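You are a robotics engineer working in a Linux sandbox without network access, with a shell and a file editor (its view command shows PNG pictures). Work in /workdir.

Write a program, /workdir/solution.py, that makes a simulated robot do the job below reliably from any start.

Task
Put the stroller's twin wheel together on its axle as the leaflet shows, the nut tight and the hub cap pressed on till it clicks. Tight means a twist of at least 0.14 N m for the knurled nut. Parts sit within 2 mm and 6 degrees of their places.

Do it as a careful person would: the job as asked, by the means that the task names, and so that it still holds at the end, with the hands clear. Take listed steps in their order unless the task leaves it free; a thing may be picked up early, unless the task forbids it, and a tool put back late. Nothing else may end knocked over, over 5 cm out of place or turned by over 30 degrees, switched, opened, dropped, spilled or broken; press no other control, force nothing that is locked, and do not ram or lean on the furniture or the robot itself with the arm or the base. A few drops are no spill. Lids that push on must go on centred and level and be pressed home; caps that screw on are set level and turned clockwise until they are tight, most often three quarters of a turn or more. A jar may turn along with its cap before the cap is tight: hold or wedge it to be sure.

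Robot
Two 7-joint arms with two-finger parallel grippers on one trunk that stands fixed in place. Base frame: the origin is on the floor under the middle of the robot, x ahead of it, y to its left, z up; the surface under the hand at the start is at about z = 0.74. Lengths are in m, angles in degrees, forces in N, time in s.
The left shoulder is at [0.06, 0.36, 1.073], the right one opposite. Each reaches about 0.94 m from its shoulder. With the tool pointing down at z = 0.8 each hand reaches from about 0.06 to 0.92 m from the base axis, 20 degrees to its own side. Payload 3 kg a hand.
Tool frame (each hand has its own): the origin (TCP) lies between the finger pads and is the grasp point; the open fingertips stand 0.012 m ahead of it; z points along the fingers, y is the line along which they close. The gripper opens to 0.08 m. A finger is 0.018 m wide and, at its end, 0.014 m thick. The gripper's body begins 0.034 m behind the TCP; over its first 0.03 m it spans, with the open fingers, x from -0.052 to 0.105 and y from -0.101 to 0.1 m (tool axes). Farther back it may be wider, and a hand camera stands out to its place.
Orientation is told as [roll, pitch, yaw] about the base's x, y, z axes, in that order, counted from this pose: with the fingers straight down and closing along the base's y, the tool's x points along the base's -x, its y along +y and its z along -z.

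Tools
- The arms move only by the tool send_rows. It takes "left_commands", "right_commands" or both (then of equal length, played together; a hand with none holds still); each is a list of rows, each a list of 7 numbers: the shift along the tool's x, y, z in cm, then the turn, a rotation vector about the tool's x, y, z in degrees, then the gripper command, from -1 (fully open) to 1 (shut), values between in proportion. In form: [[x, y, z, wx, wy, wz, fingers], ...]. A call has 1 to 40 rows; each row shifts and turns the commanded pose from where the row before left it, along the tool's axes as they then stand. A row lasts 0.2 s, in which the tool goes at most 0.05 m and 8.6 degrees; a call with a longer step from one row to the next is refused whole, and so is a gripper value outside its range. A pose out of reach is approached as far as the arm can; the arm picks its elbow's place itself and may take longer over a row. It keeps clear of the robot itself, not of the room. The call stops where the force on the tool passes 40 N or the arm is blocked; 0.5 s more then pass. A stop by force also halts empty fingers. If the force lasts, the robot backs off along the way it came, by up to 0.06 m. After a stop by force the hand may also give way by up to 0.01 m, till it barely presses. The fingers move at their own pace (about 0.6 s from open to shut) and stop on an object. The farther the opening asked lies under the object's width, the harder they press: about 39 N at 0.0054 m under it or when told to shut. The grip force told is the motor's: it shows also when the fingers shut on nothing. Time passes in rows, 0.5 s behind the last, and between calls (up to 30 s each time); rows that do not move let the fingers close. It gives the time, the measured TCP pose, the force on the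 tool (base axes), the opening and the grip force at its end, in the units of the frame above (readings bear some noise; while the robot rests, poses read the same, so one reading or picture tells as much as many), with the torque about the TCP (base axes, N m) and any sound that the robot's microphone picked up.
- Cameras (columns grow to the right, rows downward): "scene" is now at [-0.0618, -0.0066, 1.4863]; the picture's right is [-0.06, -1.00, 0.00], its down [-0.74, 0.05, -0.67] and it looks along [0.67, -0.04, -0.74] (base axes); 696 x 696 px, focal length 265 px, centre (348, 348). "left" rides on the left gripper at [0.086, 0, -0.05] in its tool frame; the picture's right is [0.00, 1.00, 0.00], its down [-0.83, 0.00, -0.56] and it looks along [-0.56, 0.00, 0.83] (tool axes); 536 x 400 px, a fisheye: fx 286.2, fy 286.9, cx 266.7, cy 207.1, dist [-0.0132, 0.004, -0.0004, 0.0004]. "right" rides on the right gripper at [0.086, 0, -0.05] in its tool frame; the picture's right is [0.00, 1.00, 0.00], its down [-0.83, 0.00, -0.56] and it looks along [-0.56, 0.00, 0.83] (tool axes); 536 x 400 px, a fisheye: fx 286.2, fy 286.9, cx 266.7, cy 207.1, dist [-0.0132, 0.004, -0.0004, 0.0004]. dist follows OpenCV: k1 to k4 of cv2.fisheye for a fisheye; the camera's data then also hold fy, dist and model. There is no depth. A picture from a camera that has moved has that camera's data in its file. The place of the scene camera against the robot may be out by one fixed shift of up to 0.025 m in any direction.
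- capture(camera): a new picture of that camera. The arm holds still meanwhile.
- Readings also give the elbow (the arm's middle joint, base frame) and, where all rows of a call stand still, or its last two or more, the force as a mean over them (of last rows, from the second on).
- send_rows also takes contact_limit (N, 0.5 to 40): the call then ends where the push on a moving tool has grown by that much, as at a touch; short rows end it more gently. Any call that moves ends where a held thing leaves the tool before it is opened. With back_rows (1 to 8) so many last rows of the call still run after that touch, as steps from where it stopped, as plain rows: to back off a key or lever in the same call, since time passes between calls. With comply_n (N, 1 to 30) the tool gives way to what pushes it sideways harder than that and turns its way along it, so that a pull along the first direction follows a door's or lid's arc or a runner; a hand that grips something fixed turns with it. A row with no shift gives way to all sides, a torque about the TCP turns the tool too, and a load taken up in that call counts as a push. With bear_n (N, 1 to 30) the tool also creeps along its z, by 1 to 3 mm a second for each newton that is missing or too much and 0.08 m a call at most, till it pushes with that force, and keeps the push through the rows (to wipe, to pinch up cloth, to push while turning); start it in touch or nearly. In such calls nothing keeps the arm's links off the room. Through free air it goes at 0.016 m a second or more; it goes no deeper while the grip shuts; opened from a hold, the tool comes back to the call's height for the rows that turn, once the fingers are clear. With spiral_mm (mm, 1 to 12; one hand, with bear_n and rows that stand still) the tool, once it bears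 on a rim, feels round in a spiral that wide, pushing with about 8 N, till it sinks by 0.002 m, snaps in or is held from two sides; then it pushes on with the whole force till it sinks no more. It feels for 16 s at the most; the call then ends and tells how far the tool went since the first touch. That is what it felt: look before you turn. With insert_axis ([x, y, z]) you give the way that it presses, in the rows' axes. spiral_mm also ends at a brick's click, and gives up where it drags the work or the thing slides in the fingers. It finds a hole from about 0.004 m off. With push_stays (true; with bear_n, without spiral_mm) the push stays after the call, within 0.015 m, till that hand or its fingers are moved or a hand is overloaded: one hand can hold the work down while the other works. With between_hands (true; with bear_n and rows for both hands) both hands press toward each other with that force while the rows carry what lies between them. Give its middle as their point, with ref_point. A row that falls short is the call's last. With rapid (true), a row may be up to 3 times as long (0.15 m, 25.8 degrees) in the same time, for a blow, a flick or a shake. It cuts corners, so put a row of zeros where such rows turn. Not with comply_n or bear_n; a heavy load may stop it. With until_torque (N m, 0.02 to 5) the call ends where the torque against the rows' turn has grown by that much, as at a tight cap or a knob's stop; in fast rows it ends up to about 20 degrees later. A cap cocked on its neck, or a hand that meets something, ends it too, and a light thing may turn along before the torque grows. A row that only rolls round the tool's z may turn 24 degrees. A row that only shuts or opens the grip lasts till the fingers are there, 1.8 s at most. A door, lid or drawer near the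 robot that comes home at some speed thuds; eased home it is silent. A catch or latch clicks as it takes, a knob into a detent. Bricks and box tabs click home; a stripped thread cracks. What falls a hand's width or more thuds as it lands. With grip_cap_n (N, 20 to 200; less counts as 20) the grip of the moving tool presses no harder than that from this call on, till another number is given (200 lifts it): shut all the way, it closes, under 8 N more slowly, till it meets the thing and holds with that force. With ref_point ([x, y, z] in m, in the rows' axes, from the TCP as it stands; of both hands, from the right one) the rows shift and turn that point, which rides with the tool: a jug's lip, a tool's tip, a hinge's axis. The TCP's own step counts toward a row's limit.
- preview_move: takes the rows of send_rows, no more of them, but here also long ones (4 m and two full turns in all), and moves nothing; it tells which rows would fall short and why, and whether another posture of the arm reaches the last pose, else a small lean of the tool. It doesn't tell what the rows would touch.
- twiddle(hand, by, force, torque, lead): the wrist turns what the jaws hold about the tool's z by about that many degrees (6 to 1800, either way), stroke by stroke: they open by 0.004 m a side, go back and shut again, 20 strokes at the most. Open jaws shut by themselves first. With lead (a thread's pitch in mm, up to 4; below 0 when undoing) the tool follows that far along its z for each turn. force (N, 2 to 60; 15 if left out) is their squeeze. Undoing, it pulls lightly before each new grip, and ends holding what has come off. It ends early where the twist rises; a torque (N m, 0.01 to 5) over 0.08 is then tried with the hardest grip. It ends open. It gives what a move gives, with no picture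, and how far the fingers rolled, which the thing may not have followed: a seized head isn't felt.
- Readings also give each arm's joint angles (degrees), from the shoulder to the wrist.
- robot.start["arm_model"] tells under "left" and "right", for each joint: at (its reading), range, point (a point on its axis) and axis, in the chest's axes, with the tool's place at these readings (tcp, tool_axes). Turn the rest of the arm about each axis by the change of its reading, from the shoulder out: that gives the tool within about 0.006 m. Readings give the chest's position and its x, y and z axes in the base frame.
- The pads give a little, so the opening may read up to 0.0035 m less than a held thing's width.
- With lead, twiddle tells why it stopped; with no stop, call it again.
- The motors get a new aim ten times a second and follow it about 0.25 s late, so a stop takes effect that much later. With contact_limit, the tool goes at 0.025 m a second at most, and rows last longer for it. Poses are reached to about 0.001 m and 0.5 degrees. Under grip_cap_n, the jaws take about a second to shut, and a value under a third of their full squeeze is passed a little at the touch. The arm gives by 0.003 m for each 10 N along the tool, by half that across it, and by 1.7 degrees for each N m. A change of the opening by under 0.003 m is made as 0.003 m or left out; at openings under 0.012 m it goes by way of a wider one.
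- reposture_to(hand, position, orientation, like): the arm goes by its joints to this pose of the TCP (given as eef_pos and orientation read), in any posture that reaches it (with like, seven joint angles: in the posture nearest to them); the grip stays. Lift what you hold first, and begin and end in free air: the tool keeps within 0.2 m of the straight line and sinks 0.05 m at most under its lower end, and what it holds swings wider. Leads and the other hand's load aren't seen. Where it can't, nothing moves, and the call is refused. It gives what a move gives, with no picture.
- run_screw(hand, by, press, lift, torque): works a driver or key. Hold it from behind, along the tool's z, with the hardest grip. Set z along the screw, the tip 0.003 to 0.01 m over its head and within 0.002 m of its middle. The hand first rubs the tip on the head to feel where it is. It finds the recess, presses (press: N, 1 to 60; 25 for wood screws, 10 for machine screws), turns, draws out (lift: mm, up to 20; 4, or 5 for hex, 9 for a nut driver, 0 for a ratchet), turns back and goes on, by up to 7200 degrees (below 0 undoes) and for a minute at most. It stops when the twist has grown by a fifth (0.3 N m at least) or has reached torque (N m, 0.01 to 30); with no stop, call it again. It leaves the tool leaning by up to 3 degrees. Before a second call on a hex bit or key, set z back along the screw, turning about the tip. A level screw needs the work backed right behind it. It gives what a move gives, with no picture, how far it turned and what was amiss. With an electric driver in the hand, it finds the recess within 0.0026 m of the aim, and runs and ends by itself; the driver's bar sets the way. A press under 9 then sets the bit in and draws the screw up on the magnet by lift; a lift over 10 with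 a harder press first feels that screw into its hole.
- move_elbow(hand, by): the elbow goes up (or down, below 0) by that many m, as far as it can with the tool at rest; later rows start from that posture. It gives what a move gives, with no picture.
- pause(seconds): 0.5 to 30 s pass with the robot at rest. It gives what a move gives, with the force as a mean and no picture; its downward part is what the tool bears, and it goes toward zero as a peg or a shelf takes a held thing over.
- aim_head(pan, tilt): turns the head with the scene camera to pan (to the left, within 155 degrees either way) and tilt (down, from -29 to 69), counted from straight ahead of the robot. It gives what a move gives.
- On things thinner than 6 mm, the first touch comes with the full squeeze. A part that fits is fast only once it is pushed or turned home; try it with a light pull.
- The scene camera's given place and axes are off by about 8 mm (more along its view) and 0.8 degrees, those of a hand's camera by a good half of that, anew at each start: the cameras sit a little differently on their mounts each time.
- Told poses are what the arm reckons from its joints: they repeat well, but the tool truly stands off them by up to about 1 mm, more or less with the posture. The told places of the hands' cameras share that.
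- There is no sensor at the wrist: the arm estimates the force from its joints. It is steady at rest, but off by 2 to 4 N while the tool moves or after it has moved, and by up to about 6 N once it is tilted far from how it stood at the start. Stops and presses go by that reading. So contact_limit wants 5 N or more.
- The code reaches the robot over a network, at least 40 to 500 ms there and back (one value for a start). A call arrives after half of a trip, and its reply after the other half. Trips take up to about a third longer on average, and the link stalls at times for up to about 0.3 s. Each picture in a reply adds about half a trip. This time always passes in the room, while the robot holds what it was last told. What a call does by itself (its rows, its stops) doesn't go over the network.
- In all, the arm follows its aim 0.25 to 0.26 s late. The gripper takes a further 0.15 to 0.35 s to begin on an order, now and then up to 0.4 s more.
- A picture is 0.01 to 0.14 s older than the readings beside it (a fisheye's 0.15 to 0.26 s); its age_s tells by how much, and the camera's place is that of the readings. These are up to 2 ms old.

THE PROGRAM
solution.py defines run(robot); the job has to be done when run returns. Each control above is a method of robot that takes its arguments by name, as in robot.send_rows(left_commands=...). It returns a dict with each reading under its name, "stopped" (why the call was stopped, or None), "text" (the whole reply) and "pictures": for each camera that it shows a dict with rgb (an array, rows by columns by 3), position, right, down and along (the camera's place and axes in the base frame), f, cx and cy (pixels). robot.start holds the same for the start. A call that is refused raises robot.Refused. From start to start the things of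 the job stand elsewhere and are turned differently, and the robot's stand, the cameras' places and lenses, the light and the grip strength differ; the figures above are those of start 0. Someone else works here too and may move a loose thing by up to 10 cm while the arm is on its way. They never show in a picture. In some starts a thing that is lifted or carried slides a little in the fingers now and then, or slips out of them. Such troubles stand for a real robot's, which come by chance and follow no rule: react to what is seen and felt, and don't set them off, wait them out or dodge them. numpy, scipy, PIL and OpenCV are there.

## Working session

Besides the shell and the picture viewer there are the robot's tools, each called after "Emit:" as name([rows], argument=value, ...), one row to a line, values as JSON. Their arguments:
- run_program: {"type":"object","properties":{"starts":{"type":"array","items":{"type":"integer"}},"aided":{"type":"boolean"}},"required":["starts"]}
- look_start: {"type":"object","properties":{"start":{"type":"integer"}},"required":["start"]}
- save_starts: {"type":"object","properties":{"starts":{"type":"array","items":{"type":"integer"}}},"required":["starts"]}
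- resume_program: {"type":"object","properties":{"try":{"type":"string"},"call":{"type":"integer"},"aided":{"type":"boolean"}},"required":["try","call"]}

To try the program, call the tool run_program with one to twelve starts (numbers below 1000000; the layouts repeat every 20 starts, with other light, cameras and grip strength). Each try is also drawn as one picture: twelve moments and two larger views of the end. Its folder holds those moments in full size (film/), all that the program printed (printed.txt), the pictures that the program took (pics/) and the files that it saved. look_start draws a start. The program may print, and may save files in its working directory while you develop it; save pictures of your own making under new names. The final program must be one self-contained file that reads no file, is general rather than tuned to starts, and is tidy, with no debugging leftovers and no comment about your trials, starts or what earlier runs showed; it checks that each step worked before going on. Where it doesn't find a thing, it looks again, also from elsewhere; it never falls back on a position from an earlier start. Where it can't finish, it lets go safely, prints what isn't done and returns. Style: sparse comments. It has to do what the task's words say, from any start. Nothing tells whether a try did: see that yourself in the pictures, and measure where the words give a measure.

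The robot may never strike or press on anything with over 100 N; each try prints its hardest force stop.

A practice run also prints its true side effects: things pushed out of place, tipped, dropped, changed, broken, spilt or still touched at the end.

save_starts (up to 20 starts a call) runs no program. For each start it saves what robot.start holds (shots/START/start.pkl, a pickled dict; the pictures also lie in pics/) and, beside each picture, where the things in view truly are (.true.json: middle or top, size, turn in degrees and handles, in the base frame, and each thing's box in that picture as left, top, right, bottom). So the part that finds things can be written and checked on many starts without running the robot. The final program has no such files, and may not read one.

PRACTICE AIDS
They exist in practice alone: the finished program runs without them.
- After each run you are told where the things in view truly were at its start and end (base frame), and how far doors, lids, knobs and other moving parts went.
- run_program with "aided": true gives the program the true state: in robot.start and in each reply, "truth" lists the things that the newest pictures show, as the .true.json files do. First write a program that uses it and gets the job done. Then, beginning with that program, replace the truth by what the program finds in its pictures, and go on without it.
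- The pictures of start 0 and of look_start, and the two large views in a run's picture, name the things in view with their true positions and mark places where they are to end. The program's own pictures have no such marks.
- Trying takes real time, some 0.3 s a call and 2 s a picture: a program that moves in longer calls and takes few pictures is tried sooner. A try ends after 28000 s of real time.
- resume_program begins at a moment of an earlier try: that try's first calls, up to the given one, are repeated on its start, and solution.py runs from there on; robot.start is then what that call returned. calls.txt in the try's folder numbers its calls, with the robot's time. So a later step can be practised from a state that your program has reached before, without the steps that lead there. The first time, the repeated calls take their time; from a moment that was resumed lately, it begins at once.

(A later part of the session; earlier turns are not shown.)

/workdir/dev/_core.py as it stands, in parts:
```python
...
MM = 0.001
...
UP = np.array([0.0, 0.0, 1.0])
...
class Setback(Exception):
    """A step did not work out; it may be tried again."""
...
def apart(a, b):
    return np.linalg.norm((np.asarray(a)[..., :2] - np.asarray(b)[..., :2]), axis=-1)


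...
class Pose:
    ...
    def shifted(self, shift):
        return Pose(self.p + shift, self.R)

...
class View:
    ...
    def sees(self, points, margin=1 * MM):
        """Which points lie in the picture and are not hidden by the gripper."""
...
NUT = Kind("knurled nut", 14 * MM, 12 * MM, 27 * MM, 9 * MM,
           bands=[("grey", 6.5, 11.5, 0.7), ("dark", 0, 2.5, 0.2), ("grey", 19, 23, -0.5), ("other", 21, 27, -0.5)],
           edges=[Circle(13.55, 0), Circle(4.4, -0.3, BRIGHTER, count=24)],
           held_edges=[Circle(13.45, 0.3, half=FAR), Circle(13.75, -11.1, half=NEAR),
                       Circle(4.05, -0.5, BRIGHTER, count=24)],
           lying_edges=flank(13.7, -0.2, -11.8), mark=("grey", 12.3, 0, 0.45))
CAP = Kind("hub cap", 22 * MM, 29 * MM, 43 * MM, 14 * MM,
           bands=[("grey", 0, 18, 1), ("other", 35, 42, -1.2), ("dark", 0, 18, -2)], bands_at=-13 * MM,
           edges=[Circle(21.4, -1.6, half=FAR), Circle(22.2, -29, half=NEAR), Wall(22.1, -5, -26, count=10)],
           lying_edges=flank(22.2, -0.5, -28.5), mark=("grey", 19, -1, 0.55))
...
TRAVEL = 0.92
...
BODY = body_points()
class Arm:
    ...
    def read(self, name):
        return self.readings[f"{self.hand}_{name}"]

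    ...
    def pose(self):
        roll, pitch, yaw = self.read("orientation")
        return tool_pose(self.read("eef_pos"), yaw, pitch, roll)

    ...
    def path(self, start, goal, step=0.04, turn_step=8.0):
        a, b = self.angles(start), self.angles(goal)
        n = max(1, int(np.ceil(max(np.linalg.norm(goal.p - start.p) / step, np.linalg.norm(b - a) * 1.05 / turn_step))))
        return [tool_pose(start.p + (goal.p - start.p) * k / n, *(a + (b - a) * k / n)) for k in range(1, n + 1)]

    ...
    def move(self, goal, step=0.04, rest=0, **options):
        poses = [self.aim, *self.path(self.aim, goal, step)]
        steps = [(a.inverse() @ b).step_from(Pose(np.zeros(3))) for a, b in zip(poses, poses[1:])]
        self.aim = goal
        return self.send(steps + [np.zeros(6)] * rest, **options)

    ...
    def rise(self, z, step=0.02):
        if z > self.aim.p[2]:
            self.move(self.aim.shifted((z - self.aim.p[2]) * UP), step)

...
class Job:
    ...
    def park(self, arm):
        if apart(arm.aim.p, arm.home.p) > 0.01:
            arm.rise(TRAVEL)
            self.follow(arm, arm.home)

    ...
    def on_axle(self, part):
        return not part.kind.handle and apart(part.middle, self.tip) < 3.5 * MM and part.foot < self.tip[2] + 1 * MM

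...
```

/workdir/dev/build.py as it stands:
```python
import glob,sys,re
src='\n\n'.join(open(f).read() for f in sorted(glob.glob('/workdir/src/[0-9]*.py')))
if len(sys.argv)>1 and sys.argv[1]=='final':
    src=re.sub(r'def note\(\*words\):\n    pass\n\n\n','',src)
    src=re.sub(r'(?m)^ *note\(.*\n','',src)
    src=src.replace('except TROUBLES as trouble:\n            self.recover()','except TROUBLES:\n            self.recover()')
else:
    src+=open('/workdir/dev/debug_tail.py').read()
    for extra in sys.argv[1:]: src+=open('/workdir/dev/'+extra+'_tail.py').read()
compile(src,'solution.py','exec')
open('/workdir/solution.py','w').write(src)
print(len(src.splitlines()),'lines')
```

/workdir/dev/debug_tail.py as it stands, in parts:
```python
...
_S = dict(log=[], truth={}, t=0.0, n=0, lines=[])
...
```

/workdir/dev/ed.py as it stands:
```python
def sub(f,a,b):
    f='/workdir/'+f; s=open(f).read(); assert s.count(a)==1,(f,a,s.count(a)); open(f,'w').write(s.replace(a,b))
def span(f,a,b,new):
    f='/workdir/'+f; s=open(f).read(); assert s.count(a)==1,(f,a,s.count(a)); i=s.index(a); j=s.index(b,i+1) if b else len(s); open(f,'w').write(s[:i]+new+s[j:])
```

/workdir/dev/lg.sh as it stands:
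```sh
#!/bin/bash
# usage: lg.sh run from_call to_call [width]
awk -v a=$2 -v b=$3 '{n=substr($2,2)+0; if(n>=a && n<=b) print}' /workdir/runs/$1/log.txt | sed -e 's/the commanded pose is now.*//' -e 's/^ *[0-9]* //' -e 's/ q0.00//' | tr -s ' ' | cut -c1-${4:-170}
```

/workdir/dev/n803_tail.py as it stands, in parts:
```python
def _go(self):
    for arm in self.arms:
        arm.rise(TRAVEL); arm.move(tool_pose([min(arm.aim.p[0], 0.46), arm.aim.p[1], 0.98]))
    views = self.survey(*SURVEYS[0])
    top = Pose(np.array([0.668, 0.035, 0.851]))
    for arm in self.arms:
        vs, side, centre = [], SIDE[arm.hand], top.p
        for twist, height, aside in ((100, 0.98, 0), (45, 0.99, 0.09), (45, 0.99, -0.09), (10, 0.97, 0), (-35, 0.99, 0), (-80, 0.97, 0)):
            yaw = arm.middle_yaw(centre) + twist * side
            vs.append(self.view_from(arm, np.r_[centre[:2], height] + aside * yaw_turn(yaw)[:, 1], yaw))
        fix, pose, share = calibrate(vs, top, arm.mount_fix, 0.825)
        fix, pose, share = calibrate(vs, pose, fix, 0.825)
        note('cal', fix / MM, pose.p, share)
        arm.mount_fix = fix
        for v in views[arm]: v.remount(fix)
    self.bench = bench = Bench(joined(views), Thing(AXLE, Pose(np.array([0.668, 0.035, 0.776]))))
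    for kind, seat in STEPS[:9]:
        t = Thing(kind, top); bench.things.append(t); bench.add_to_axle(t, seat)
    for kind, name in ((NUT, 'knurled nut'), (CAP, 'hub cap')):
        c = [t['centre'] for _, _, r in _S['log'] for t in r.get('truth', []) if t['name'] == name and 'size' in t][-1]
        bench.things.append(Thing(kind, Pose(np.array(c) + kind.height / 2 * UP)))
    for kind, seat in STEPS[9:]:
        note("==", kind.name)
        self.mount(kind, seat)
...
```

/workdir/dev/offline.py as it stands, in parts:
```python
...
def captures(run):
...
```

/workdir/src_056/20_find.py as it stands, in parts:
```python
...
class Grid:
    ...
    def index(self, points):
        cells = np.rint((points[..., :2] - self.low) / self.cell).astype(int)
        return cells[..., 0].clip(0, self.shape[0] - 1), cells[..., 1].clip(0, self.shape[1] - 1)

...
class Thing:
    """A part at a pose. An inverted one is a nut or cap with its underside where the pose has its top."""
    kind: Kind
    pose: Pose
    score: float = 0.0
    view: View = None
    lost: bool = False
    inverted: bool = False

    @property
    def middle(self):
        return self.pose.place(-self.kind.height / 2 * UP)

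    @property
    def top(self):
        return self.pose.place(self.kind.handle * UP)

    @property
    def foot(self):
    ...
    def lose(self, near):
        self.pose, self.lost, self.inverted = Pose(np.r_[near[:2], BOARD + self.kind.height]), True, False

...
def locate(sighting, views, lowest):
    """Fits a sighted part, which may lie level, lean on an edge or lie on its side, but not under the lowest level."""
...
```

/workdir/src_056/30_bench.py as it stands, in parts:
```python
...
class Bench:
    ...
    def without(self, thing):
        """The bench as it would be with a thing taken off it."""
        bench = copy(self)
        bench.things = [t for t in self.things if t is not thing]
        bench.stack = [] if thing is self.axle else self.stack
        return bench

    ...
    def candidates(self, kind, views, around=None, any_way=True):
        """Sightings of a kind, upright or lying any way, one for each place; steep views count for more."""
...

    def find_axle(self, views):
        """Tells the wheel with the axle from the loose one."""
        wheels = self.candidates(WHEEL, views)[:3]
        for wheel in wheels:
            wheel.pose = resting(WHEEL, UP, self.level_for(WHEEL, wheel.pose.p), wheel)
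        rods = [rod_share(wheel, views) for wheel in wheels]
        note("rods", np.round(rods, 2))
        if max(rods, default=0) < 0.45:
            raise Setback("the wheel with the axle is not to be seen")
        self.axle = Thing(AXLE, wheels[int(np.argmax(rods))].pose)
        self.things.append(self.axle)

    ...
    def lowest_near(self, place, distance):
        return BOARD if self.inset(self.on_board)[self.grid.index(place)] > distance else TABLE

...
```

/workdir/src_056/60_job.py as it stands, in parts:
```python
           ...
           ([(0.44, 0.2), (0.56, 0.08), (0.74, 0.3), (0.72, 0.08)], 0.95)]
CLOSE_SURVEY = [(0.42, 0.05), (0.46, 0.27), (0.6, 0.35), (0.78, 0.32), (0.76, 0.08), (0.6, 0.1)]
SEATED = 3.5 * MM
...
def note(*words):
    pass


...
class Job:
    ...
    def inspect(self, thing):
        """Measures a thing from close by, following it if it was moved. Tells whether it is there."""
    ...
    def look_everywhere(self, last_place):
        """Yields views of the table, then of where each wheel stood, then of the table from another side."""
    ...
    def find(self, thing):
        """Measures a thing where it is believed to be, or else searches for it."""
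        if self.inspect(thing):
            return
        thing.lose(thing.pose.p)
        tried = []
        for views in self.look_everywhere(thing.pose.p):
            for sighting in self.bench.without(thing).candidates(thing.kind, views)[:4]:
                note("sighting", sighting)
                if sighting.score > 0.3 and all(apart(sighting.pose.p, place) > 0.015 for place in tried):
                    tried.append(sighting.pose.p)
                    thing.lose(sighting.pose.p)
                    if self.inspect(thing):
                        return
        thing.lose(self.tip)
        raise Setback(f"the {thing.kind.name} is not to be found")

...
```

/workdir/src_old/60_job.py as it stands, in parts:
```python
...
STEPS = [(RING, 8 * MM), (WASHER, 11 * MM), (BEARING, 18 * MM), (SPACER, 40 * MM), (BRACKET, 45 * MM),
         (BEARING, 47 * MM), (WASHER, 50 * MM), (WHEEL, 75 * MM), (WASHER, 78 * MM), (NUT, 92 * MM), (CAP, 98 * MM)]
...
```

```bash
cd /workdir/dev; export OMP_NUM_THREADS=1; cat > /tmp/e.py <<'E'
import sys; sys.path.insert(0,'/workdir/dev')
from ed import *
sub('src/20_find.py','''    inverted: bool = False

''','''    inverted: bool = False
    searched: tuple = ()

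''')
sub('src/30_bench.py','''    def find_axle(self, views):''','''    def likely_places(self, thing, views):
        """Where colours and edges suggest that a lost thing lies. Places searched before count for less."""
        def promise(sighting):
            return sighting.score - 0.25 * sum(apart(sighting.pose.p, place) < 0.015 for place in thing.searched)

        ranked = []
        for sighting in sorted(self.without(thing).candidates(thing.kind, views), key=promise, reverse=True)[:16]:
            place = sighting.pose.p
            near = sorted((v for v in views if v.sees(place[None])[0]), key=lambda v: apart(v.camera.p, place))
            fitted = locate(sighting, near[:2] or [sighting.view], self.lowest_near(place, thing.kind.sweep + 15 * MM))
            ranked.append((promise(sighting) + fitted.score, place))
            note("   sighting %.2f" % fitted.score, sighting)
        return [place for merit, place in sorted(ranked, key=lambda r: -r[0]) if merit > 0.5]

    def find_axle(self, views):''')
span('src/60_job.py','''        tried = []
''','''        thing.lose(self.tip)
        raise Setback(f"the {thing.kind.name} is not to be found")''','''        for views in self.look_everywhere(thing.pose.p):
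            for place in self.bench.likely_places(thing, views)[:4]:
                thing.lose(place)
                if self.inspect(thing):
                    return
                thing.searched += (place,)
''')
sub('src/60_job.py','CLOSE_SURVEY = [(0.42, 0.05), (0.46, 0.27), (0.6, 0.35), (0.78, 0.32), (0.76, 0.08), (0.6, 0.1)]','CLOSE_SURVEY = [(0.46, 0.05), (0.36, 0.08), (0.39, 0.28), (0.49, 0.3), (0.62, 0.35), (0.78, 0.32), (0.76, 0.08),\n                (0.6, 0.1)]')
E
python3 /tmp/e.py; sed -e 's/0.668, 0.035, 0.851/0.668, -0.065, 0.851/; s/0.668, 0.035, 0.776/0.668, -0.065, 0.776/' n803_tail.py > n831_tail.py
python3 - <<'E'
s=open('/workdir/dev/n831_tail.py').read()
a=s.index("    for kind, name in"); b=s.index("    for kind, seat in STEPS[9:]")
s=s[:a]+"    bench.things += [Thing(NUT, Pose(np.array([0.54, 0.06, 0.762])), lost=True), Thing(CAP, Pose(np.array([0.592, -0.379, 0.779])))]\n"+s[b:]
s=s.replace("= 420","= 560")
open('/workdir/dev/n831_tail.py','w').write(s)
E
cd ..; python3 dev/build.py n831; grep -n "def find(self" -A16 src/60_job.py
```

```text
2100 lines
213:    def find(self, thing):
214-        """Measures a thing where it is believed to be, or else searches for it."""
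215-        if self.inspect(thing):
216-            return
217-        thing.lose(thing.pose.p)
218-        for views in self.look_everywhere(thing.pose.p):
219-            for place in self.bench.likely_places(thing, views)[:4]:
220-                thing.lose(place)
221-                if self.inspect(thing):
222-                    return
223-                thing.searched += (place,)
224-        thing.lose(self.tip)
225-        raise Setback(f"the {thing.kind.name} is not to be found")
226-
227-    def track_axle(self, arm, views):
228-        """Measures where the axle stands from the rim of its upper wheel. Tells whether it is still near."""
229-        guess, fits = self.axle.pose, []
```

Emit:
resume_program(try="056_start831", call=662, aided=true)

```text
start 831: the program ran to its end; ended at 1648 s after 437 calls; force stops 0; side effects: none; picture: runs/058_start831/film.png
truly, at the start (base frame, m): axle wheel middle [0.668, -0.065, 0.807], turned -90.0 degrees; brake ring middle [0.574, 0.067, 0.754], turned 75.0 degrees; nylon washer middle [0.623, 0.16, 0.759], turned -90.0 degrees; ball bearing middle [0.693, 0.195, 0.761], turned -90.0 degrees; spacer sleeve middle [0.835, 0.196, 0.761], turned -113.0 degrees; ball bearing middle [0.693, 0.255, 0.761], turned -90.0 degrees; nylon washer middle [0.623, 0.215, 0.759], turned -90.0 degrees; loose wheel middle [0.77, -0.257, 0.763], turned -116.0 degrees; nylon washer middle [0.623, 0.27, 0.759], turned -90.0 degrees; leg bracket middle [0.81, 0.02, 0.766], turned 80.0 degrees; knurled nut middle [0.513, -0.081, 0.746], turned 68.0 degrees; hub cap middle [0.592, -0.379, 0.765], turned 150.0 degrees; blue work board middle [0.708, -0.065, 0.749], turned -90.0 degrees; twin wheel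 leaflet middle [0.992, -0.083, 0.873], turned -91.0 degrees
truly, at the end (base frame, m): axle wheel middle [0.673, -0.063, 0.807], turned -94.0 degrees; brake ring middle [0.673, -0.063, 0.78], turned 51.0 degrees; loose wheel middle [0.673, -0.063, 0.838], turned -81.0 degrees; leg bracket middle [0.672, -0.062, 0.805], turned -53.0 degrees; knurled nut middle [0.673, -0.063, 0.862], turned 169.0 degrees; hub cap middle [0.673, -0.063, 0.859], turned -161.0 degrees; blue work board middle [0.709, -0.066, 0.749], turned -90.0 degrees
The twin wheel is assembled, with the nut tight and the cap clicked on.
cpu 20 s; flags:  spirals 0
```

```bash
cd /workdir; grep -E "sighting|inspect|grip|laid|thread|COAX|twist" runs/058_start831/log.txt | sed -e 's/ q0.00//; s/axleyaw [^ ]*//g' | tr -s ' ' | cut -c1-150 | head -50
```

```text
1068 #90 p21 inspect [nut 0.546,0.111,0.7584 t60 q0.14 err 244.2,-36.6,5.4 T90 [nut 0.542,-0.001,0.7460 t0 q0.13 err 239.9,-148.9,-7.0 T90 [nut 0.536,
1076 #97 p23 inspect [nut 0.545,0.115,0.7460 t0 q0.10 err 243.1,-33.3,-7.0 T90 
1144 #159 p39 sighting 0.52 [nut 0.307,0.146,0.7560 t0 q0.42 err 5.2,-2.3,3.0 T90 
1144 #159 p39 sighting 0.05 [nut 0.462,0.083,0.7560 t0 q0.40 err 159.9,-65.5,3.0 T90 
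1144 #159 p39 sighting 0.04 [nut 0.407,0.030,0.7560 t0 q0.37 err 105.3,-118.0,3.0 T90 
1144 #159 p39 sighting 0.05 [nut 0.407,-0.122,0.7560 t0 q0.37 err 105.3,-269.9,3.0 T90 
1144 #159 p39 sighting 0.15 [nut 0.550,0.259,0.7560 t0 q0.36 err 248.3,111.0,3.0 T90 
1144 #159 p39 sighting 0.21 [nut 0.552,0.292,0.7560 t0 q0.34 err 249.6,143.5,3.0 T90 
1144 #159 p39 sighting 0.22 [nut 0.550,0.236,0.7560 t0 q0.33 err 248.3,87.6,3.0 T90 
1144 #159 p39 sighting 0.16 [nut 0.624,0.342,0.7560 t0 q0.32 err 322.4,194.2,3.0 T90 
1144 #159 p39 sighting 0.06 [nut 0.423,0.257,0.7560 t0 q0.31 err 120.9,109.4,3.0 T90 
1144 #159 p39 sighting 0.17 [nut 0.556,-0.314,0.7560 t0 q0.30 err 253.5,-461.9,3.0 T90 
1144 #159 p39 sighting 0.17 [nut 0.552,0.200,0.7560 t0 q0.30 err 249.6,51.9,3.0 T90 
1144 #159 p39 sighting 0.21 [nut 0.549,0.105,0.7560 t0 q0.30 err 247.0,-43.0,3.0 T90 
1144 #159 p39 sighting 0.04 [nut 0.357,0.050,0.7560 t0 q0.30 err 54.6,-98.5,3.0 T90 
1144 #159 p39 sighting 0.04 [nut 0.511,-0.052,0.7560 t0 q0.30 err 209.3,-199.5,3.0 T90 
1144 #159 p39 sighting 0.06 [nut 0.458,-0.100,0.7560 t0 q0.29 err 156.0,-247.6,3.0 T90 
1144 #159 p39 sighting 0.09 [nut 0.687,0.255,0.7560 t0 q0.29 err 384.8,106.8,3.0 T90 
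1160 #166 p41 inspect [nut 0.301,0.150,0.7537 t90 q0.55 err -1.4,1.7,0.7 T90 [nut 0.339,0.053,0.7560 t0 q0.05 err 36.7,-95.5,3.0 T90 [nut 0.420,0.199,
1160 #166 p41 grip left [49. 42. 0.] open 0.045 firm 0 gr 0 cost 16.9 [nut 0.301,0.150,0.7537 t90 err -1.4,1.7,0.7 T90 
1203 #182 p42 laid [-0.67 -2.14 -0.05] [ 49. -20. 0.] [nut 0.461,0.028,0.7526 t27 err 159.3,-120.1,-0.4 T90 
1218 #194 p44 inspect [nut 0.461,0.028,0.7460 t0 q0.99 err -0.2,-0.2,0.0 T0 [nut 0.466,0.075,0.7460 t0 q0.04 err 4.7,46.9,0.0 T0 [nut 0.542,0.109,0.74
1218 #194 p44 grip left [-80. -0. 0.] open 0.045 firm 1 gr 0 cost 0.0 [nut 0.461,0.028,0.7460 t0 err -0.2,-0.2,0.0 T0 
1264 #222 p48 thread: sunk 0.7
1275 #225 p48 twist 0.01 spring -0.0
1306 #238 p49 twist 0.01 spring 0.0
1337 #253 p50 twist 0.00 spring 0.0
1372 #268 p51 twist 0.01 spring 0.1
1403 #283 p52 twist 0.00 spring -0.0
1432 #296 p53 twist 0.00 spring 0.0
1462 #311 p54 twist 0.00 spring -0.0
1493 #326 p55 twist 0.23 spring -0.0
1518 #341 p56 twist 0.24 spring -0.1
1536 #356 p57 twist 0.25 spring 0.0
1551 #368 p58 twist 0.28 spring -0.1
1580 #393 p64 inspect [cap 0.594,-0.380,0.7645 t0 q0.97 err 0.9,-0.2,-0.5 T0]
1580 #393 p64 grip right [40. -0. 0.] open 0.061 firm 1 gr 0 cost 1.2 [cap 0.594,-0.380,0.7645 t0 err 0.9,-0.2,-0.5 T0]
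```

```bash
cd /workdir; cat > dev/small_tail.py <<'E'


_S['limit'], _S['flagw'] = 1900, 200
_P = {'washer': 0.45, 'bearing': 0.5, 'spacer sleeve': 0.6, 'knurled nut': 0.8, 'hub cap': 0.25}
_DONE = set()
_travel = Job.travel
def _drop_travel(self, arm, goal):
    name = arm.thing and arm.thing.kind.name
    if name in _P and id(arm.thing) not in _DONE and not self.on_axle(arm.carried):
        _DONE.add(id(arm.thing))
        rng = _S.setdefault('rng', np.random.default_rng(int(abs(self.arms[0].mount_fix[0]) * 1e9)))
        if rng.random() < _P[name]:
            if rng.random() < 0.4:
                arm.rise(arm.aim.p[2] + rng.uniform(0.02, 0.1)); nxt = arm.aim.shifted(0.04 * UP)
            else:
                self.park(self.arms[self.arms[0] is arm])
                safe = max(TRAVEL, *(0.885 - (BODY @ pose.R.T)[:, 2].min() for pose in (arm.aim, goal)))
                arm.rise(safe); way = arm.path(arm.aim, goal.shifted(max(0, safe - goal.p[2]) * UP), 0.03)
                k = int(rng.uniform(0, 0.7) * len(way))
                if k: _travel(self, arm, way[k - 1])
                nxt = way[min(k + 2, len(way) - 1)]
            note('DROP', arm.carried)
            arm.opening = arm.span + 7 * MM
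            arm.move(nxt, 0.03, rest=4)
    _travel(self, arm, goal)
Job.travel = _drop_travel
E
python3 dev/build.py small
```

```text
2100 lines
```

Emit:
run_program(starts=[1020,1023,1026,1029,1032,1033,1035,1039], aided=true)

```text
start 1020: the program ran to its end; ended at 1338 s after 929 calls; force stops 0; side effects: none; picture: runs/059_start1020/film.png
truly, at the start (base frame, m): axle wheel middle [0.618, -0.015, 0.807], turned -90.0 degrees; brake ring middle [0.482, 0.009, 0.744], turned 44.0 degrees; nylon washer middle [0.573, 0.21, 0.759], turned -90.0 degrees; ball bearing middle [0.643, 0.245, 0.761], turned -90.0 degrees; spacer sleeve middle [0.775, 0.257, 0.761], turned -20.0 degrees; ball bearing middle [0.643, 0.305, 0.761], turned -90.0 degrees; nylon washer middle [0.573, 0.265, 0.759], turned -90.0 degrees; loose wheel middle [0.693, -0.215, 0.763], turned -70.0 degrees; nylon washer middle [0.573, 0.32, 0.759], turned -90.0 degrees; leg bracket middle [0.763, 0.016, 0.766], turned -104.0 degrees; knurled nut middle [0.558, 0.091, 0.756], turned 163.0 degrees; hub cap middle [0.561, -0.407, 0.765], turned -38.0 degrees; blue work board middle [0.658, -0.015, 0.749], turned -90.0 degrees
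truly, at the end (base frame, m): axle wheel middle [0.617, -0.015, 0.807], turned -92.0 degrees; brake ring middle [0.617, -0.015, 0.78], turned -42.0 degrees; loose wheel middle [0.617, -0.016, 0.838], turned -49.0 degrees; leg bracket middle [0.618, -0.014, 0.805], turned -105.0 degrees; knurled nut middle [0.617, -0.015, 0.862], turned -53.0 degrees; hub cap middle [0.617, -0.016, 0.859], turned 14.0 degrees
truly, parts that move: shoe proofer bottle trigger turns from 0 (shut) to 20 (open) degrees: -0 at the start, -0 to -0 on the way, -0 at the end
The twin wheel is assembled, with the nut tight and the cap clicked on.
cpu 30 s; flags: #141 p30  washer slipped out of the fingers | #211 p43  bearing slipped out of the fingers | #294 p56  spacer sleeve slipped out of the fingers | #366 p69  knurled nut slipped out of the fingers | #59 spirals 4

start 1023: the program ran to its end; ended at 2391 s after 1584 calls; force stops 0; side effects: none; picture: runs/059_start1023/film.png
truly, at the start (base frame, m): axle wheel middle [0.668, 0.035, 0.807], turned -90.0 degrees; brake ring middle [0.585, 0.17, 0.754], turned -171.0 degrees; nylon washer middle [0.623, 0.26, 0.759], turned -90.0 degrees; ball bearing middle [0.693, 0.295, 0.761], turned -90.0 degrees; spacer sleeve middle [0.874, 0.258, 0.746], turned -91.0 degrees; ball bearing middle [0.693, 0.355, 0.761], turned -90.0 degrees; nylon washer middle [0.623, 0.315, 0.759], turned -90.0 degrees; loose wheel middle [0.767, -0.177, 0.763], turned -122.0 degrees; nylon washer middle [0.623, 0.37, 0.759], turned -90.0 degrees; leg bracket middle [0.821, 0.135, 0.766], turned 108.0 degrees; knurled nut middle [0.552, -0.035, 0.753], turned 58.0 degrees; hub cap middle [0.706, -0.323, 0.765], turned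 47.0 degrees; blue work board middle [0.708, 0.035, 0.749], turned -90.0 degrees
truly, at the end (base frame, m): axle wheel middle [0.479, 0.027, 0.797], turned -160.0 degrees; brake ring middle [0.48, 0.027, 0.77], turned 86.0 degrees; loose wheel middle [0.479, 0.027, 0.828], turned -165.0 degrees; leg bracket middle [0.481, 0.026, 0.795], turned 157.0 degrees; knurled nut middle [0.479, 0.027, 0.852], turned 144.0 degrees; hub cap middle [0.51, 0.005, 0.852], turned 53.0 degrees
truly, parts that move: shoe proofer bottle trigger turns from 0 (shut) to 20 (open) degrees: -0 at the start, -0 to -0 on the way, -0 at the end
Not finished: the hub cap could not be put in its place. Still to go on: hub cap.
cpu 62 s; flags: #146 p30  washer slipped out of the fingers | #187 p39  washer lies badly in the fingers | #267 p52  bearing slipped out of the fingers | #375 p70  spacer sleeve slipped out of the fingers | #534 p91  spirals 1

start 1026: the program ran to its end; ended at 638 s after 496 calls; force stops 0; side effects: pressed on wall right with the arm or base; picture: runs/059_start1026/film.png
truly, at the start (base frame, m): axle wheel middle [0.482, -0.117, 0.804], turned -137.0 degrees; brake ring middle [0.405, 0.034, 0.744], turned 23.0 degrees; nylon washer middle [0.573, 0.16, 0.759], turned -90.0 degrees; ball bearing middle [0.643, 0.195, 0.761], turned -90.0 degrees; spacer sleeve middle [0.633, 0.151, 0.761], turned 81.0 degrees; ball bearing middle [0.643, 0.255, 0.761], turned -90.0 degrees; nylon washer middle [0.573, 0.215, 0.759], turned -90.0 degrees; loose wheel middle [0.693, -0.265, 0.763], turned -70.0 degrees; nylon washer middle [0.573, 0.27, 0.759], turned -90.0 degrees; leg bracket middle [0.71, 0.063, 0.766], turned -14.0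 degrees; knurled nut middle [0.509, 0.018, 0.756], turned 118.0 degrees; hub cap middle [0.574, -0.418, 0.765], turned 104.0 degrees; blue work board middle [0.658, -0.065, 0.749], turned -90.0 degrees
truly, at the end (base frame, m): axle wheel middle [0.41, 0.12, 0.797], turned -137.0 degrees; brake ring middle [0.41, 0.119, 0.77], turned 19.0 degrees; nylon washer middle [0.41, 0.119, 0.775], turned -133.0 degrees; ball bearing middle [0.624, 0.073, 0.782], turned -98.0 degrees; spacer sleeve middle [0.633, 0.151, 0.761], turned 81.0 degrees; ball bearing middle [0.643, 0.255, 0.761], turned -90.0 degrees; nylon washer middle [0.573, 0.215, 0.759], turned -90.0 degrees; loose wheel middle [0.693, -0.265, 0.763], turned -70.0 degrees; nylon washer middle [0.573, 0.27, 0.759], turned -90.0 degrees; leg bracket middle [0.709, 0.063, 0.766], turned -14.0 degrees; knurled nut middle [0.509, 0.018, 0.756], turned 118.0 degrees; hub cap middle [0.574, -0.418, 0.765], turned 104.0 degrees; blue work board middle [0.658, -0.065, 0.749], turned -90.0 degrees
Not finished: the bearing could not be put in its place. Still to go on: bearing, spacer sleeve, leg bracket, bearing, washer, loose wheel, washer, knurled nut, hub cap.
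cpu 40 s; flags: #222 p43  bearing slipped out of the fingers | #402 p83 !!  ['left hand out of reach, approached as far as the arm can'] | #402 p83  left hand fell short of its aim | #411 p85 !! stopped in row 6 (lef spirals 2

start 1029: the program ran to its end; ended at 1756 s after 1191 calls; force stops 0; side effects: none; picture: runs/059_start1029/film.png
truly, at the start (base frame, m): axle wheel middle [0.618, -0.065, 0.807], turned -90.0 degrees; brake ring middle [0.369, -0.016, 0.744], turned 60.0 degrees; nylon washer middle [0.573, 0.16, 0.759], turned -90.0 degrees; ball bearing middle [0.643, 0.195, 0.761], turned -90.0 degrees; spacer sleeve middle [0.608, 0.204, 0.761], turned 9.0 degrees; ball bearing middle [0.643, 0.255, 0.761], turned -90.0 degrees; nylon washer middle [0.573, 0.215, 0.759], turned -90.0 degrees; loose wheel middle [0.721, -0.282, 0.763], turned 126.0 degrees; nylon washer middle [0.573, 0.27, 0.759], turned -90.0 degrees; leg bracket middle [0.772, -0.046, 0.766], turned 114.0 degrees; knurled nut middle [0.518, -0.035, 0.756], turned -86.0 degrees; hub cap middle [0.551, -0.416, 0.765], turned -164.0 degrees; blue work board middle [0.658, -0.065, 0.749], turned -90.0 degrees
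truly, at the end (base frame, m): axle wheel middle [0.575, 0.06, 0.807], turned -84.0 degrees; brake ring middle [0.575, 0.06, 0.78], turned 63.0 degrees; nylon washer middle [0.575, 0.06, 0.785], turned -108.0 degrees; ball bearing middle [0.575, 0.06, 0.79], turned -115.0 degrees; nylon washer middle [0.575, 0.06, 0.824], turned -120.0 degrees; loose wheel middle [0.576, 0.06, 0.838], turned 165.0 degrees; leg bracket middle [0.576, 0.062, 0.805], turned -115.0 degrees; knurled nut middle [0.575, 0.06, 0.862], turned 66.0 degrees; hub cap middle [0.576, 0.06, 0.859], turned -105.0 degrees; blue work board middle [0.659, -0.064, 0.749], turned -90.0 degrees
The twin wheel is assembled, with the nut tight and the cap clicked on.
cpu 41 s; flags: #149 p30  washer slipped out of the fingers | #221 p43  bearing slipped out of the fingers | #259 p50  bearing slipped out of the fingers | #287 p55  bearing slipped out of the fingers | #411 p76  knu spirals 6

start 1032: the program ran to its end; ended at 2596 s after 1473 calls; force stops 0; side effects: none; picture: runs/059_start1032/film.png
truly, at the start (base frame, m): axle wheel middle [0.668, -0.065, 0.807], turned -90.0 degrees; brake ring middle [0.486, -0.084, 0.744], turned 110.0 degrees; nylon washer middle [0.623, 0.16, 0.759], turned -90.0 degrees; ball bearing middle [0.693, 0.195, 0.761], turned -90.0 degrees; spacer sleeve middle [0.699, 0.069, 0.761], turned -13.0 degrees; ball bearing middle [0.693, 0.255, 0.761], turned -90.0 degrees; nylon washer middle [0.623, 0.215, 0.759], turned -90.0 degrees; loose wheel middle [0.718, -0.245, 0.763], turned 7.0 degrees; nylon washer middle [0.623, 0.27, 0.759], turned -90.0 degrees; leg bracket middle [0.778, 0.082, 0.766], turned -82.0 degrees; knurled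 nut middle [0.521, -0.009, 0.746], turned -32.0 degrees; hub cap middle [0.563, -0.388, 0.765], turned 22.0 degrees; blue work board middle [0.708, -0.065, 0.749], turned -90.0 degrees
truly, at the end (base frame, m): axle wheel middle [0.459, 0.073, 0.797], turned -89.0 degrees; brake ring middle [0.458, 0.073, 0.77], turned 121.0 degrees; ball bearing middle [0.458, 0.073, 0.809], turned 144.0 degrees; nylon washer middle [0.643, 0.023, 0.758], turned -80.0 degrees; loose wheel middle [0.718, -0.245, 0.763], turned 7.0 degrees; nylon washer middle [0.623, 0.27, 0.759], turned -90.0 degrees; leg bracket middle [0.458, 0.074, 0.795], turned -93.0 degrees; knurled nut middle [0.649, 0.041, 0.756], turned -15.0 degrees; hub cap middle [0.563, -0.388, 0.765], turned 22.0 degrees; blue work board middle [0.708, -0.065, 0.749], turned -90.0 degrees
Not finished: the washer could not be put in its place. Still to go on: washer, loose wheel, washer, knurled nut, hub cap.
cpu 63 s; flags: #146 p30  washer slipped out of the fingers | #273 p51  spacer sleeve slipped out of the fingers | #518 p97  spacer sleeve slipped out of the fingers | #630 p113  knurled nut slipped out of the finger spirals 5

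start 1033: the program ran to its end; ended at 1715 s after 1125 calls; force stops 0; side effects: none; picture: runs/059_start1033/film.png
truly, at the start (base frame, m): axle wheel middle [0.586, 0.014, 0.807], turned -178.0 degrees; brake ring middle [0.498, 0.14, 0.751], turned 135.0 degrees; nylon washer middle [0.573, 0.21, 0.759], turned -90.0 degrees; ball bearing middle [0.643, 0.245, 0.761], turned -90.0 degrees; spacer sleeve middle [0.79, 0.214, 0.761], turned 110.0 degrees; ball bearing middle [0.643, 0.305, 0.761], turned -90.0 degrees; nylon washer middle [0.573, 0.265, 0.759], turned -90.0 degrees; loose wheel middle [0.724, -0.177, 0.763], turned 77.0 degrees; nylon washer middle [0.573, 0.32, 0.759], turned -90.0 degrees; leg bracket middle [0.764, 0.043, 0.766], turned -118.0 degrees; knurled nut middle [0.536, -0.095, 0.756], turned 165.0 degrees; hub cap middle [0.602, -0.348, 0.765], turned 94.0 degrees; blue work board middle [0.658, -0.015, 0.749], turned -90.0 degrees; twin wheel leaflet middle [0.946, -0.024, 0.873], turned -90.0 degrees
truly, at the end (base frame, m): axle wheel middle [0.585, 0.016, 0.807], turned 174.0 degrees; brake ring middle [0.585, 0.016, 0.78], turned 39.0 degrees; loose wheel middle [0.585, 0.016, 0.838], turned 97.0 degrees; leg bracket middle [0.585, 0.018, 0.805], turned -109.0 degrees; knurled nut middle [0.585, 0.016, 0.862], turned -29.0 degrees; hub cap middle [0.585, 0.016, 0.859], turned -38.0 degrees
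The twin wheel is assembled, with the nut tight and the cap clicked on.
cpu 50 s; flags: #156 p32  washer slipped out of the fingers | #225 p45  bearing slipped out of the fingers | #306 p60  spacer sleeve slipped out of the fingers | #407 p76  knurled nut slipped out of the fingers | #91 spirals 2

start 1035: the program ran to its end; ended at 1492 s after 931 calls; force stops 0; side effects: none; picture: runs/059_start1035/film.png
truly, at the start (base frame, m): axle wheel middle [0.59, -0.138, 0.805], turned -167.0 degrees; brake ring middle [0.671, 0.095, 0.754], turned 2.0 degrees; nylon washer middle [0.673, 0.21, 0.759], turned -90.0 degrees; ball bearing middle [0.743, 0.245, 0.761], turned -90.0 degrees; spacer sleeve middle [0.884, 0.288, 0.761], turned -147.0 degrees; ball bearing middle [0.743, 0.305, 0.761], turned -90.0 degrees; nylon washer middle [0.673, 0.265, 0.759], turned -90.0 degrees; loose wheel middle [0.793, -0.215, 0.763], turned -70.0 degrees; nylon washer middle [0.673, 0.32, 0.759], turned -90.0 degrees; leg bracket middle [0.788, -0.022, 0.766], turned 7.0 degrees; knurled nut middle [0.617, 0.018, 0.756], turned 108.0 degrees; hub cap middle [0.698, -0.371, 0.765], turned 90.0 degrees; blue work board middle [0.758, -0.015, 0.749], turned -90.0 degrees
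truly, at the end (base frame, m): axle wheel middle [0.47, -0.084, 0.797], turned -179.0 degrees; brake ring middle [0.47, -0.084, 0.77], turned -34.0 degrees; loose wheel middle [0.47, -0.085, 0.828], turned -57.0 degrees; leg bracket middle [0.47, -0.083, 0.795], turned -87.0 degrees; knurled nut middle [0.47, -0.084, 0.852], turned -97.0 degrees; hub cap middle [0.47, -0.084, 0.849], turned 143.0 degrees
The twin wheel is assembled, with the nut tight and the cap clicked on.
cpu 27 s; flags: #279 p51  spacer sleeve slipped out of the fingers | #428 p78  bearing slipped out of the fingers | #679 p119  knurled nut slipped out of the fingers spirals 8

start 1039: the program ran to its end; ended at 2066 s after 1407 calls; force stops 0; side effects: none; picture: runs/059_start1039/film.png
truly, at the start (base frame, m): axle wheel middle [0.619, -0.069, 0.807], turned -89.0 degrees; brake ring middle [0.532, 0.052, 0.754], turned -88.0 degrees; nylon washer middle [0.572, 0.155, 0.759], turned -89.0 degrees; ball bearing middle [0.642, 0.191, 0.761], turned -89.0 degrees; spacer sleeve middle [0.574, 0.108, 0.761], turned 127.0 degrees; ball bearing middle [0.641, 0.251, 0.761], turned -89.0 degrees; nylon washer middle [0.571, 0.21, 0.759], turned -89.0 degrees; loose wheel middle [0.724, -0.265, 0.763], turned -162.0 degrees; nylon washer middle [0.571, 0.265, 0.759], turned -89.0 degrees; leg bracket middle [0.769, 0.06, 0.766], turned -110.0 degrees; knurled nut middle [0.502, -0.16, 0.752], turned 93.0 degrees; hub cap middle [0.498, -0.373, 0.761], turned -88.0 degrees; blue work board middle [0.659, -0.069, 0.749], turned -89.0 degrees; twin wheel leaflet middle [0.938, -0.065, 0.873], turned -90.0 degrees; orange toddler top middle [0.929, 0.318, 0.764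], its own corners (two of the hem, then the upper outer ends) [[0.942, 0.415, 0.745], [1.017, 0.232, 0.743], [0.953, 0.275, 0.748], [0.874, 0.313, 0.743]], the middle of its top edge [0.995, 0.342, 0.741], 20% lying open
truly, at the end (base frame, m): axle wheel middle [0.406, -0.134, 0.797], turned -102.0 degrees; brake ring middle [0.406, -0.134, 0.77], turned -116.0 degrees; loose wheel middle [0.406, -0.134, 0.828], turned -144.0 degrees; leg bracket middle [0.407, -0.132, 0.795], turned -116.0 degrees; knurled nut middle [0.406, -0.134, 0.852], turned -46.0 degrees; hub cap middle [0.406, -0.134, 0.849], turned 7.0 degrees; blue work board middle [0.659, -0.069, 0.749], turned -89.0 degrees
The twin wheel is assembled, with the nut tight and the cap clicked on.
cpu 49 s; flags: #146 p30  washer slipped out of the fingers | #220 p43  bearing slipped out of the fingers | #298 p58  spacer sleeve slipped out of the fingers | #902 p161 re is no room to grip the knurled nut | #948 spirals 2
```

```bash
cd /workdir; f() { sed -e 's/ q0.00//; s/axleyaw [^ ]*//g' | tr -s ' ' | cut -c1-${1:-150}; }; awk '{n=substr($2,2)+0; if(n>=215) print}' runs/059_start1026/log.txt | grep -E "SETBACK|!!|grip|DROP|ROOM|laid|inspect" | f 200 | head -24
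```

```text
 294 #221 p43 DROP [beari 0.632,0.112,0.9112 t0 err -10.8,-83.0,150.2 T0]
 296 #222 p43 SETBACK the bearing slipped out of the fingers
 306 #234 p47 inspect
 312 #241 p49 inspect [beari 0.499,0.038,0.7435 t0 q0.17 err -124.6,-35.4,-38.5 T2]
 394 #309 p67 inspect [beari 0.501,0.108,0.7510 t90 q0.12 err -123.0,35.1,-31.0 T2]
 402 #317 p69 inspect [beari 0.371,-0.115,0.7435 t0 q0.03 err -253.1,-187.5,-38.5 T2]
 410 #324 p71 inspect [beari 0.502,0.201,0.7641 t75 q0.30 err -140.8,-53.7,3.1 T0] [beari 0.503,0.246,0.7617 t74 q0.30 err -139.9,-8.8,0.7 T0] [beari 0.500,0.117,0.7609 t90 q0.19 err -123.5,44.5,-21.1
 418 #331 p73 inspect [beari 0.504,0.287,0.7501 t73 q0.22 err -139.1,32.3,-10.9 T0] [beari 0.505,0.249,0.7510 t90 q0.23 err -137.5,-5.6,-10.0 T0] [beari 0.505,0.207,0.7509 t90 q0.22 err -137.6,-47.6,-
 430 #340 p75 inspect [wheel 0.607,-0.083,0.8070 t0 q1.00 err 0.5,-0.3,-0.0 T0]
 430 #340 p75 grip right [70. 0. 0.] open 0.026 firm 1 gr 0 cost 0.0 [wheel 0.607,-0.083,0.8070 t0 err 0.5,-0.3,-0.0 T0]
 474 #364 p76 laid [ 0.27 -0.2 0.39] [70. -0. -0.] [wheel 0.410,0.120,0.7974 t0 err -196.9,202.7,-9.6 T0]
 510 #393 p82 inspect [beari 0.266,0.229,0.7435 t0 q0.03 err -376.7,-26.0,-17.5 T0] [beari 0.327,0.280,0.7615 t0 q0.03 err -316.0,24.8,0.5 T0] [beari 0.373,0.278,0.7535 t0 q0.03 err -270.0,22.5,-7.5 T
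 522 #402 p83 !! ['left hand out of reach, approached as far as the arm can']
 522 #402 p83 SETBACK the left hand fell short of its aim
 535 #411 p85 !! stopped in row 6 (left hand): the arm was blocked (forearm on something outside); the commanded pose is now the measured one ['the left forearm leant on something, up to 125 N']
 535 #411 p85 SETBACK the left hand was stopped on its way (stopped in row 6 (left hand): the arm was blocked (forearm on something outside); the commanded pose is now the measured one)
 536 #412 p85 !! stopped (left hand): the arm was blocked (forearm on something outside); the commanded pose is now the measured one ['the left forearm leant on something, up to 40 N']
 537 #413 p85 !! ['the left forearm leant on something, up to 37 N']
 546 #420 p87 !! stopped in row 6 (left hand): the arm was blocked (forearm on something outside); the commanded pose is now the measured one ['the left forearm leant on something, up to 104 N']
 546 #420 p87 SETBACK the left hand was stopped on its way (stopped in row 6 (left hand): the arm was blocked (forearm on something outside); the commanded pose is now the measured one)
 546 #421 p87 !! stopped (left hand): the arm was blocked (forearm on something outside); the commanded pose is now the measured one ['the left forearm leant on something, up to 40 N']
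 549 #422 p87 !! ['the left forearm leant on something, up to 31 N']
 558 #429 p89 !! stopped in row 6 (left hand): the arm was blocked (forearm on something outside); the commanded pose is now the measured one ['the left forearm leant on something, up to 98 N']
 558 #429 p89 SETBACK the left hand was stopped on its way (stopped in row 6 (left hand): the arm was blocked (forearm on something outside); the commanded pose is now the measured one)
```

```bash
cd /workdir; f() { sed -e 's/ q0.00//; s/axleyaw [^ ]*//g' | tr -s ' ' | cut -c1-${1:-150}; }; echo 1023; awk '/== hub cap/{p=1} p' runs/059_start1023/log.txt | grep -E "SETBACK|!!|grip|DROP|ROOM|laid|COAX|on axle|cap [0-9]+ " | f 130 | head -14; echo 1032;  tac runs/059_start1032/log.txt | awk '{print} /== washer/{exit}' | tac | grep -E "SETBACK|!!|grip|DROP|ROOM|laid|COAX|on axle|touch" | f 130 | head -20
```

```text
1023
2061 #1346 p203 grip right [50. -0. 0.] open 0.061 firm 1 gr 0 cost 0.1 [cap 0.707,-0.323,0.7645 t0 q0.93 err 0.6,0.0,-0.5 T0]
2090 #1361 p204 DROP [cap 0.563,-0.071,0.9074 t0 err -143.0,252.4,142.4 T0]
2092 #1362 p204 SETBACK the hub cap slipped out of the fingers
2220 #1459 p227 !! ['right hand out of reach, approached as far as the arm can']
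2220 #1459 p227 SETBACK the right hand fell short of its aim
2243 #1476 p230 !! ['right hand out of reach, approached as far as the arm can']
2243 #1476 p230 SETBACK the right hand fell short of its aim
2266 #1493 p233 !! ['right hand out of reach, approached as far as the arm can']
2266 #1493 p233 SETBACK the right hand fell short of its aim
2289 #1510 p236 !! ['right hand out of reach, approached as far as the arm can']
2289 #1510 p236 SETBACK the right hand fell short of its aim
2312 #1527 p239 !! ['right hand out of reach, approached as far as the arm can']
2312 #1527 p239 SETBACK the right hand fell short of its aim
2335 #1544 p242 !! ['right hand out of reach, approached as far as the arm can']
1032
1457 #806 p145 grip left [-60. 0. -0.] open 0.038 firm 1 gr 0 cost 0.0 [washe 0.623,0.215,0.7595 t0 q0.85 err 0.1,0.3,0.5 T0]
1485 #819 p146 DROP [washe 0.622,0.216,0.8469 t0 err -0.8,0.5,87.9 T0]
1488 #820 p146 SETBACK the washer slipped out of the fingers
1505 #834 p150 grip left [-110. -8. 0.] open 0.038 firm 1 gr 0 cost 1.0 [washe 0.622,0.215,0.7595 t0 q0.85 err 0.4,-0.3,0.5 T0]
1542 #851 p151 !! stopped in row 5 (left hand): the held thing left the tool; the commanded pose is now the measured one []
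1542 #851 p151 SETBACK the washer slipped out of the fingers
1573 #874 p157 grip left [-140. -0. 0.] open 0.038 firm 1 gr 1 cost 2.3 [washe 0.580,0.175,0.7515 t0 q0.85 err 0.5,-0.4,0.5 T0]
1597 #883 p158 touch -0.4
1646 #915 p163 on axle 36.4 [washe 0.451,0.079,0.8509 t0 err -0.2,-0.7,-0.1 T29]
1646 #915 p163 COAX ('left', array([-81., 0., 0.])) [washe 0.451,0.079,0.8509 t0 q0.85 err -0.2,-0.7,-0.1 T29]
1683 #936 p166 on axle None [washe 0.449,0.080,0.8145 t0 err 0.5,-0.4,39.5 T0]
1693 #943 p168 on axle None [washe 0.449,0.080,0.8145 t0 err 0.4,-0.5,39.5 T0]
1718 #953 p170 on axle None [washe 0.449,0.079,0.8145 t0 err 0.5,-0.5,39.5 T0]
1934 #1095 p208 grip left [-80. -0. -0.] open 0.026 firm 1 gr 0 cost 0.0 [wheel 0.450,0.079,0.7970 t0 err 0.5,-0.5,0.0 T0]
1983 #1118 p209 laid [ 0.24 -1.25 17.31] [-80. -0. 0.] [wheel 0.656,-0.011,0.8243 t0 err 207.1,-91.1,27.3 T0]
2018 #1142 p215 grip left [-50. 0. 0.] open 0.038 firm 1 gr 1 cost 2.0 [washe 0.476,0.056,0.7415 t0 q0.85 err -0.0,-0.4,0.5 T180]
2036 #1148 p216 touch -0.6
2167 #1209 p225 SETBACK the washer did not go on the axle
2207 #1233 p229 on axle None [washe 0.653,-0.006,0.8245 t0 err 9.7,-28.6,66.5 T132]
2217 #1240 p231 on axle None [washe 0.653,-0.007,0.8245 t0 err 10.5,-29.6,66.5 T132]
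```

```bash
cd /workdir/dev; export OMP_NUM_THREADS=1; cat > /tmp/t.py <<'E'
import sys; sys.path.insert(0,'/workdir/dev')
from offline import *
def dump(run,h,ns):
    log,caps=captures(run)
    for n in ns:
        name,k,r=log[n]
        if name=='capture': continue
        if name=='send_rows' and (h+'_commands' not in k or not np.any(np.array(k[h+'_commands'])[:,:6])): continue
        print(n,name[:6],np.round(r[h+'_eef_pos'],2).tolist(),np.round(r[h+'_orientation']).astype(int).tolist(),np.round(r[h+'_joint angles']).astype(int).tolist(),np.round(r[h+'_elbow'],2).tolist(),[l[50:190] for l in r['text'].split('\n') if 'out of reach' in l] or '')
dump('059_start1026','left',range(383,413))
dump('059_start1023','right',range(1448,1462))
E
python3 /tmp/t.py; bash lg.sh 059_start1026 364 400 120 | grep sighting | head -5; bash lg.sh 059_start1023 1440 1459 160 | grep -v sighting | tail -3
```

```text
384 send_r [0.41, 0.33, 0.95] [0, 0, -57] [-3, -23, 8, 162, 5, 40, -56] [0.02, 0.34, 1.4] 
385 send_r [0.33, 0.28, 0.92] [0, 0, -24] [-21, -46, 50, 174, 46, 50, -39] [-0.09, 0.23, 1.33] 
386 repost [0.33, 0.28, 0.92] [0, 0, -24] [-21, -45, 50, 174, 46, 50, -39] [-0.09, 0.23, 1.33] 
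389 repost [0.33, 0.28, 0.92] [0, 0, -24] [-21, -45, 50, 174, 46, 50, -39] [-0.09, 0.23, 1.33] 
390 send_r [0.27, 0.22, 0.92] [0, 0, -24] [-19, -79, 72, 174, 70, 81, -37] [-0.2, 0.19, 1.16] 
391 repost [0.27, 0.22, 0.92] [0, 0, -24] [-19, -79, 71, 174, 70, 81, -38] [-0.2, 0.18, 1.16] 
394 repost [0.27, 0.22, 0.92] [0, 0, -24] [-19, -79, 71, 174, 70, 81, -38] [-0.2, 0.18, 1.16] 
395 send_r [0.29, 0.22, 0.92] [0, 0, -55] [-24, -72, 71, 171, 68, 75, -70] [-0.18, 0.17, 1.2] 
396 repost [0.29, 0.22, 0.92] [0, 0, -54] [-12, -52, 57, 174, 53, 56, -59] [-0.14, 0.25, 1.3] 
397 send_r [0.31, 0.22, 0.92] [0, 0, -85] [-12, -44, 53, 172, 47, 49, -88] [-0.11, 0.26, 1.33] 
398 repost [0.31, 0.22, 0.92] [0, 0, -84] [2, -36, 35, 174, 31, 41, -77] [-0.07, 0.32, 1.37] 
401 repost [0.31, 0.22, 0.92] [0, 0, -84] [2, -36, 35, 174, 31, 41, -77] [-0.07, 0.32, 1.37] 
402 send_r [0.27, 0.23, 0.92] [0, 0, -84] [-26, -99, 77, 174, 78, 100, -104] [-0.19, 0.15, 1.04] ['rm can: row 2 (row 2: joint 2, 4 at its end (1 is at the shoulder); short by 0.016 m and 0.0 degrees)']
403 repost [0.27, 0.23, 0.92] [0, 0, -84] [-25, -97, 77, 174, 77, 98, -104] [-0.19, 0.15, 1.06] 
404 send_r [0.47, 0.13, 0.92] [0, 0, -34] [-64, -80, 85, 136, 79, 86, -54] [-0.0, 0.05, 1.14] 
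405 repost [0.47, 0.13, 0.92] [0, 0, -34] [24, 1, 6, 143, 0, 36, -5] [0.14, 0.32, 1.39] 
408 send_r [0.41, 0.07, 0.92] [0, 0, -34] [28, -2, 11, 146, 0, 35, 5] [0.11, 0.31, 1.39] 
411 send_r [0.33, 0.26, 0.92] [0, 0, -25] [38, -34, -25, 174, -22, 39, 9] [-0.01, 0.46, 1.38] 
412 repost [0.33, 0.26, 0.92] [0, 0, -25] [38, -34, -25, 174, -22, 39, 9] [-0.01, 0.46, 1.38] 
1452 send_r [0.44, -0.39, 0.96] [0, 0, 52] [-2, -20, -3, 158, -1, 42, -56] [0.03, -0.36, 1.4] 
1453 send_r [0.37, -0.41, 0.94] [0, 0, 13] [-10, -29, 2, 169, 2, 40, -23] [-0.02, -0.34, 1.39] 
1454 send_r [0.31, -0.42, 0.92] [0, 0, -25] [-65, -77, 71, 174, 69, 79, -34] [0.0, -0.05, 1.17] 
1455 repost [0.31, -0.42, 0.92] [0, 0, -25] [-65, -76, 70, 174, 69, 78, -34] [0.0, -0.06, 1.18] 
1458 repost [0.31, -0.42, 0.92] [0, 0, -25] [-65, -76, 70, 174, 69, 78, -34] [0.0, -0.06, 1.18] 
1459 send_r [0.3, -0.42, 0.92] [0, 0, -25] [-71, -99, 77, 174, 78, 100, -39] [0.03, -0.04, 1.04] ['arm can: row 1 (row 1: joint 2, 4 at its end (1 is at the shoulder); short by 0.029 m and 0.0 degrees)']
1460 repost [0.3, -0.42, 0.92] [0, 0, -25] [-70, -95, 76, 174, 76, 97, -39] [0.03, -0.04, 1.06] 
1461 send_r [0.39, -0.17, 0.92] [0, 0, 9] [-50, -78, 82, 150, 76, 84, -30] [-0.07, -0.07, 1.15] 
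#381 p80 sighting 0.44 [beari 0.272,-0.012,0.7615 t0 q0.26 err -351.6,-84.8,-20.5 T2]
#381 p80 sighting 0.25 [beari 0.714,0.221,0.7615 t0 q0.23 err 71.1,-34.2,0.5 T0]
#381 p80 sighting 0.38 [beari 0.579,0.309,0.7615 t0 q0.23 err -64.1,53.9,0.5 T0]
#381 p80 sighting 0.22 [beari 0.671,0.309,0.7615 t0 q0.22 err 28.2,53.9,0.5 T0]
#381 p80 sighting 0.36 [beari 0.818,-0.232,0.7615 t0 q0.22 err 194.1,-305.3,-20.5 T2]
#1458 p227 posture [-65. -76. 70. 174. 69. 78. -34.] [ 0.4 -0.2 0.1]
#1459 p227 !! ['right hand out of reach, approached as far as the arm can']
#1459 p227 SETBACK the right hand fell short of its aim
```

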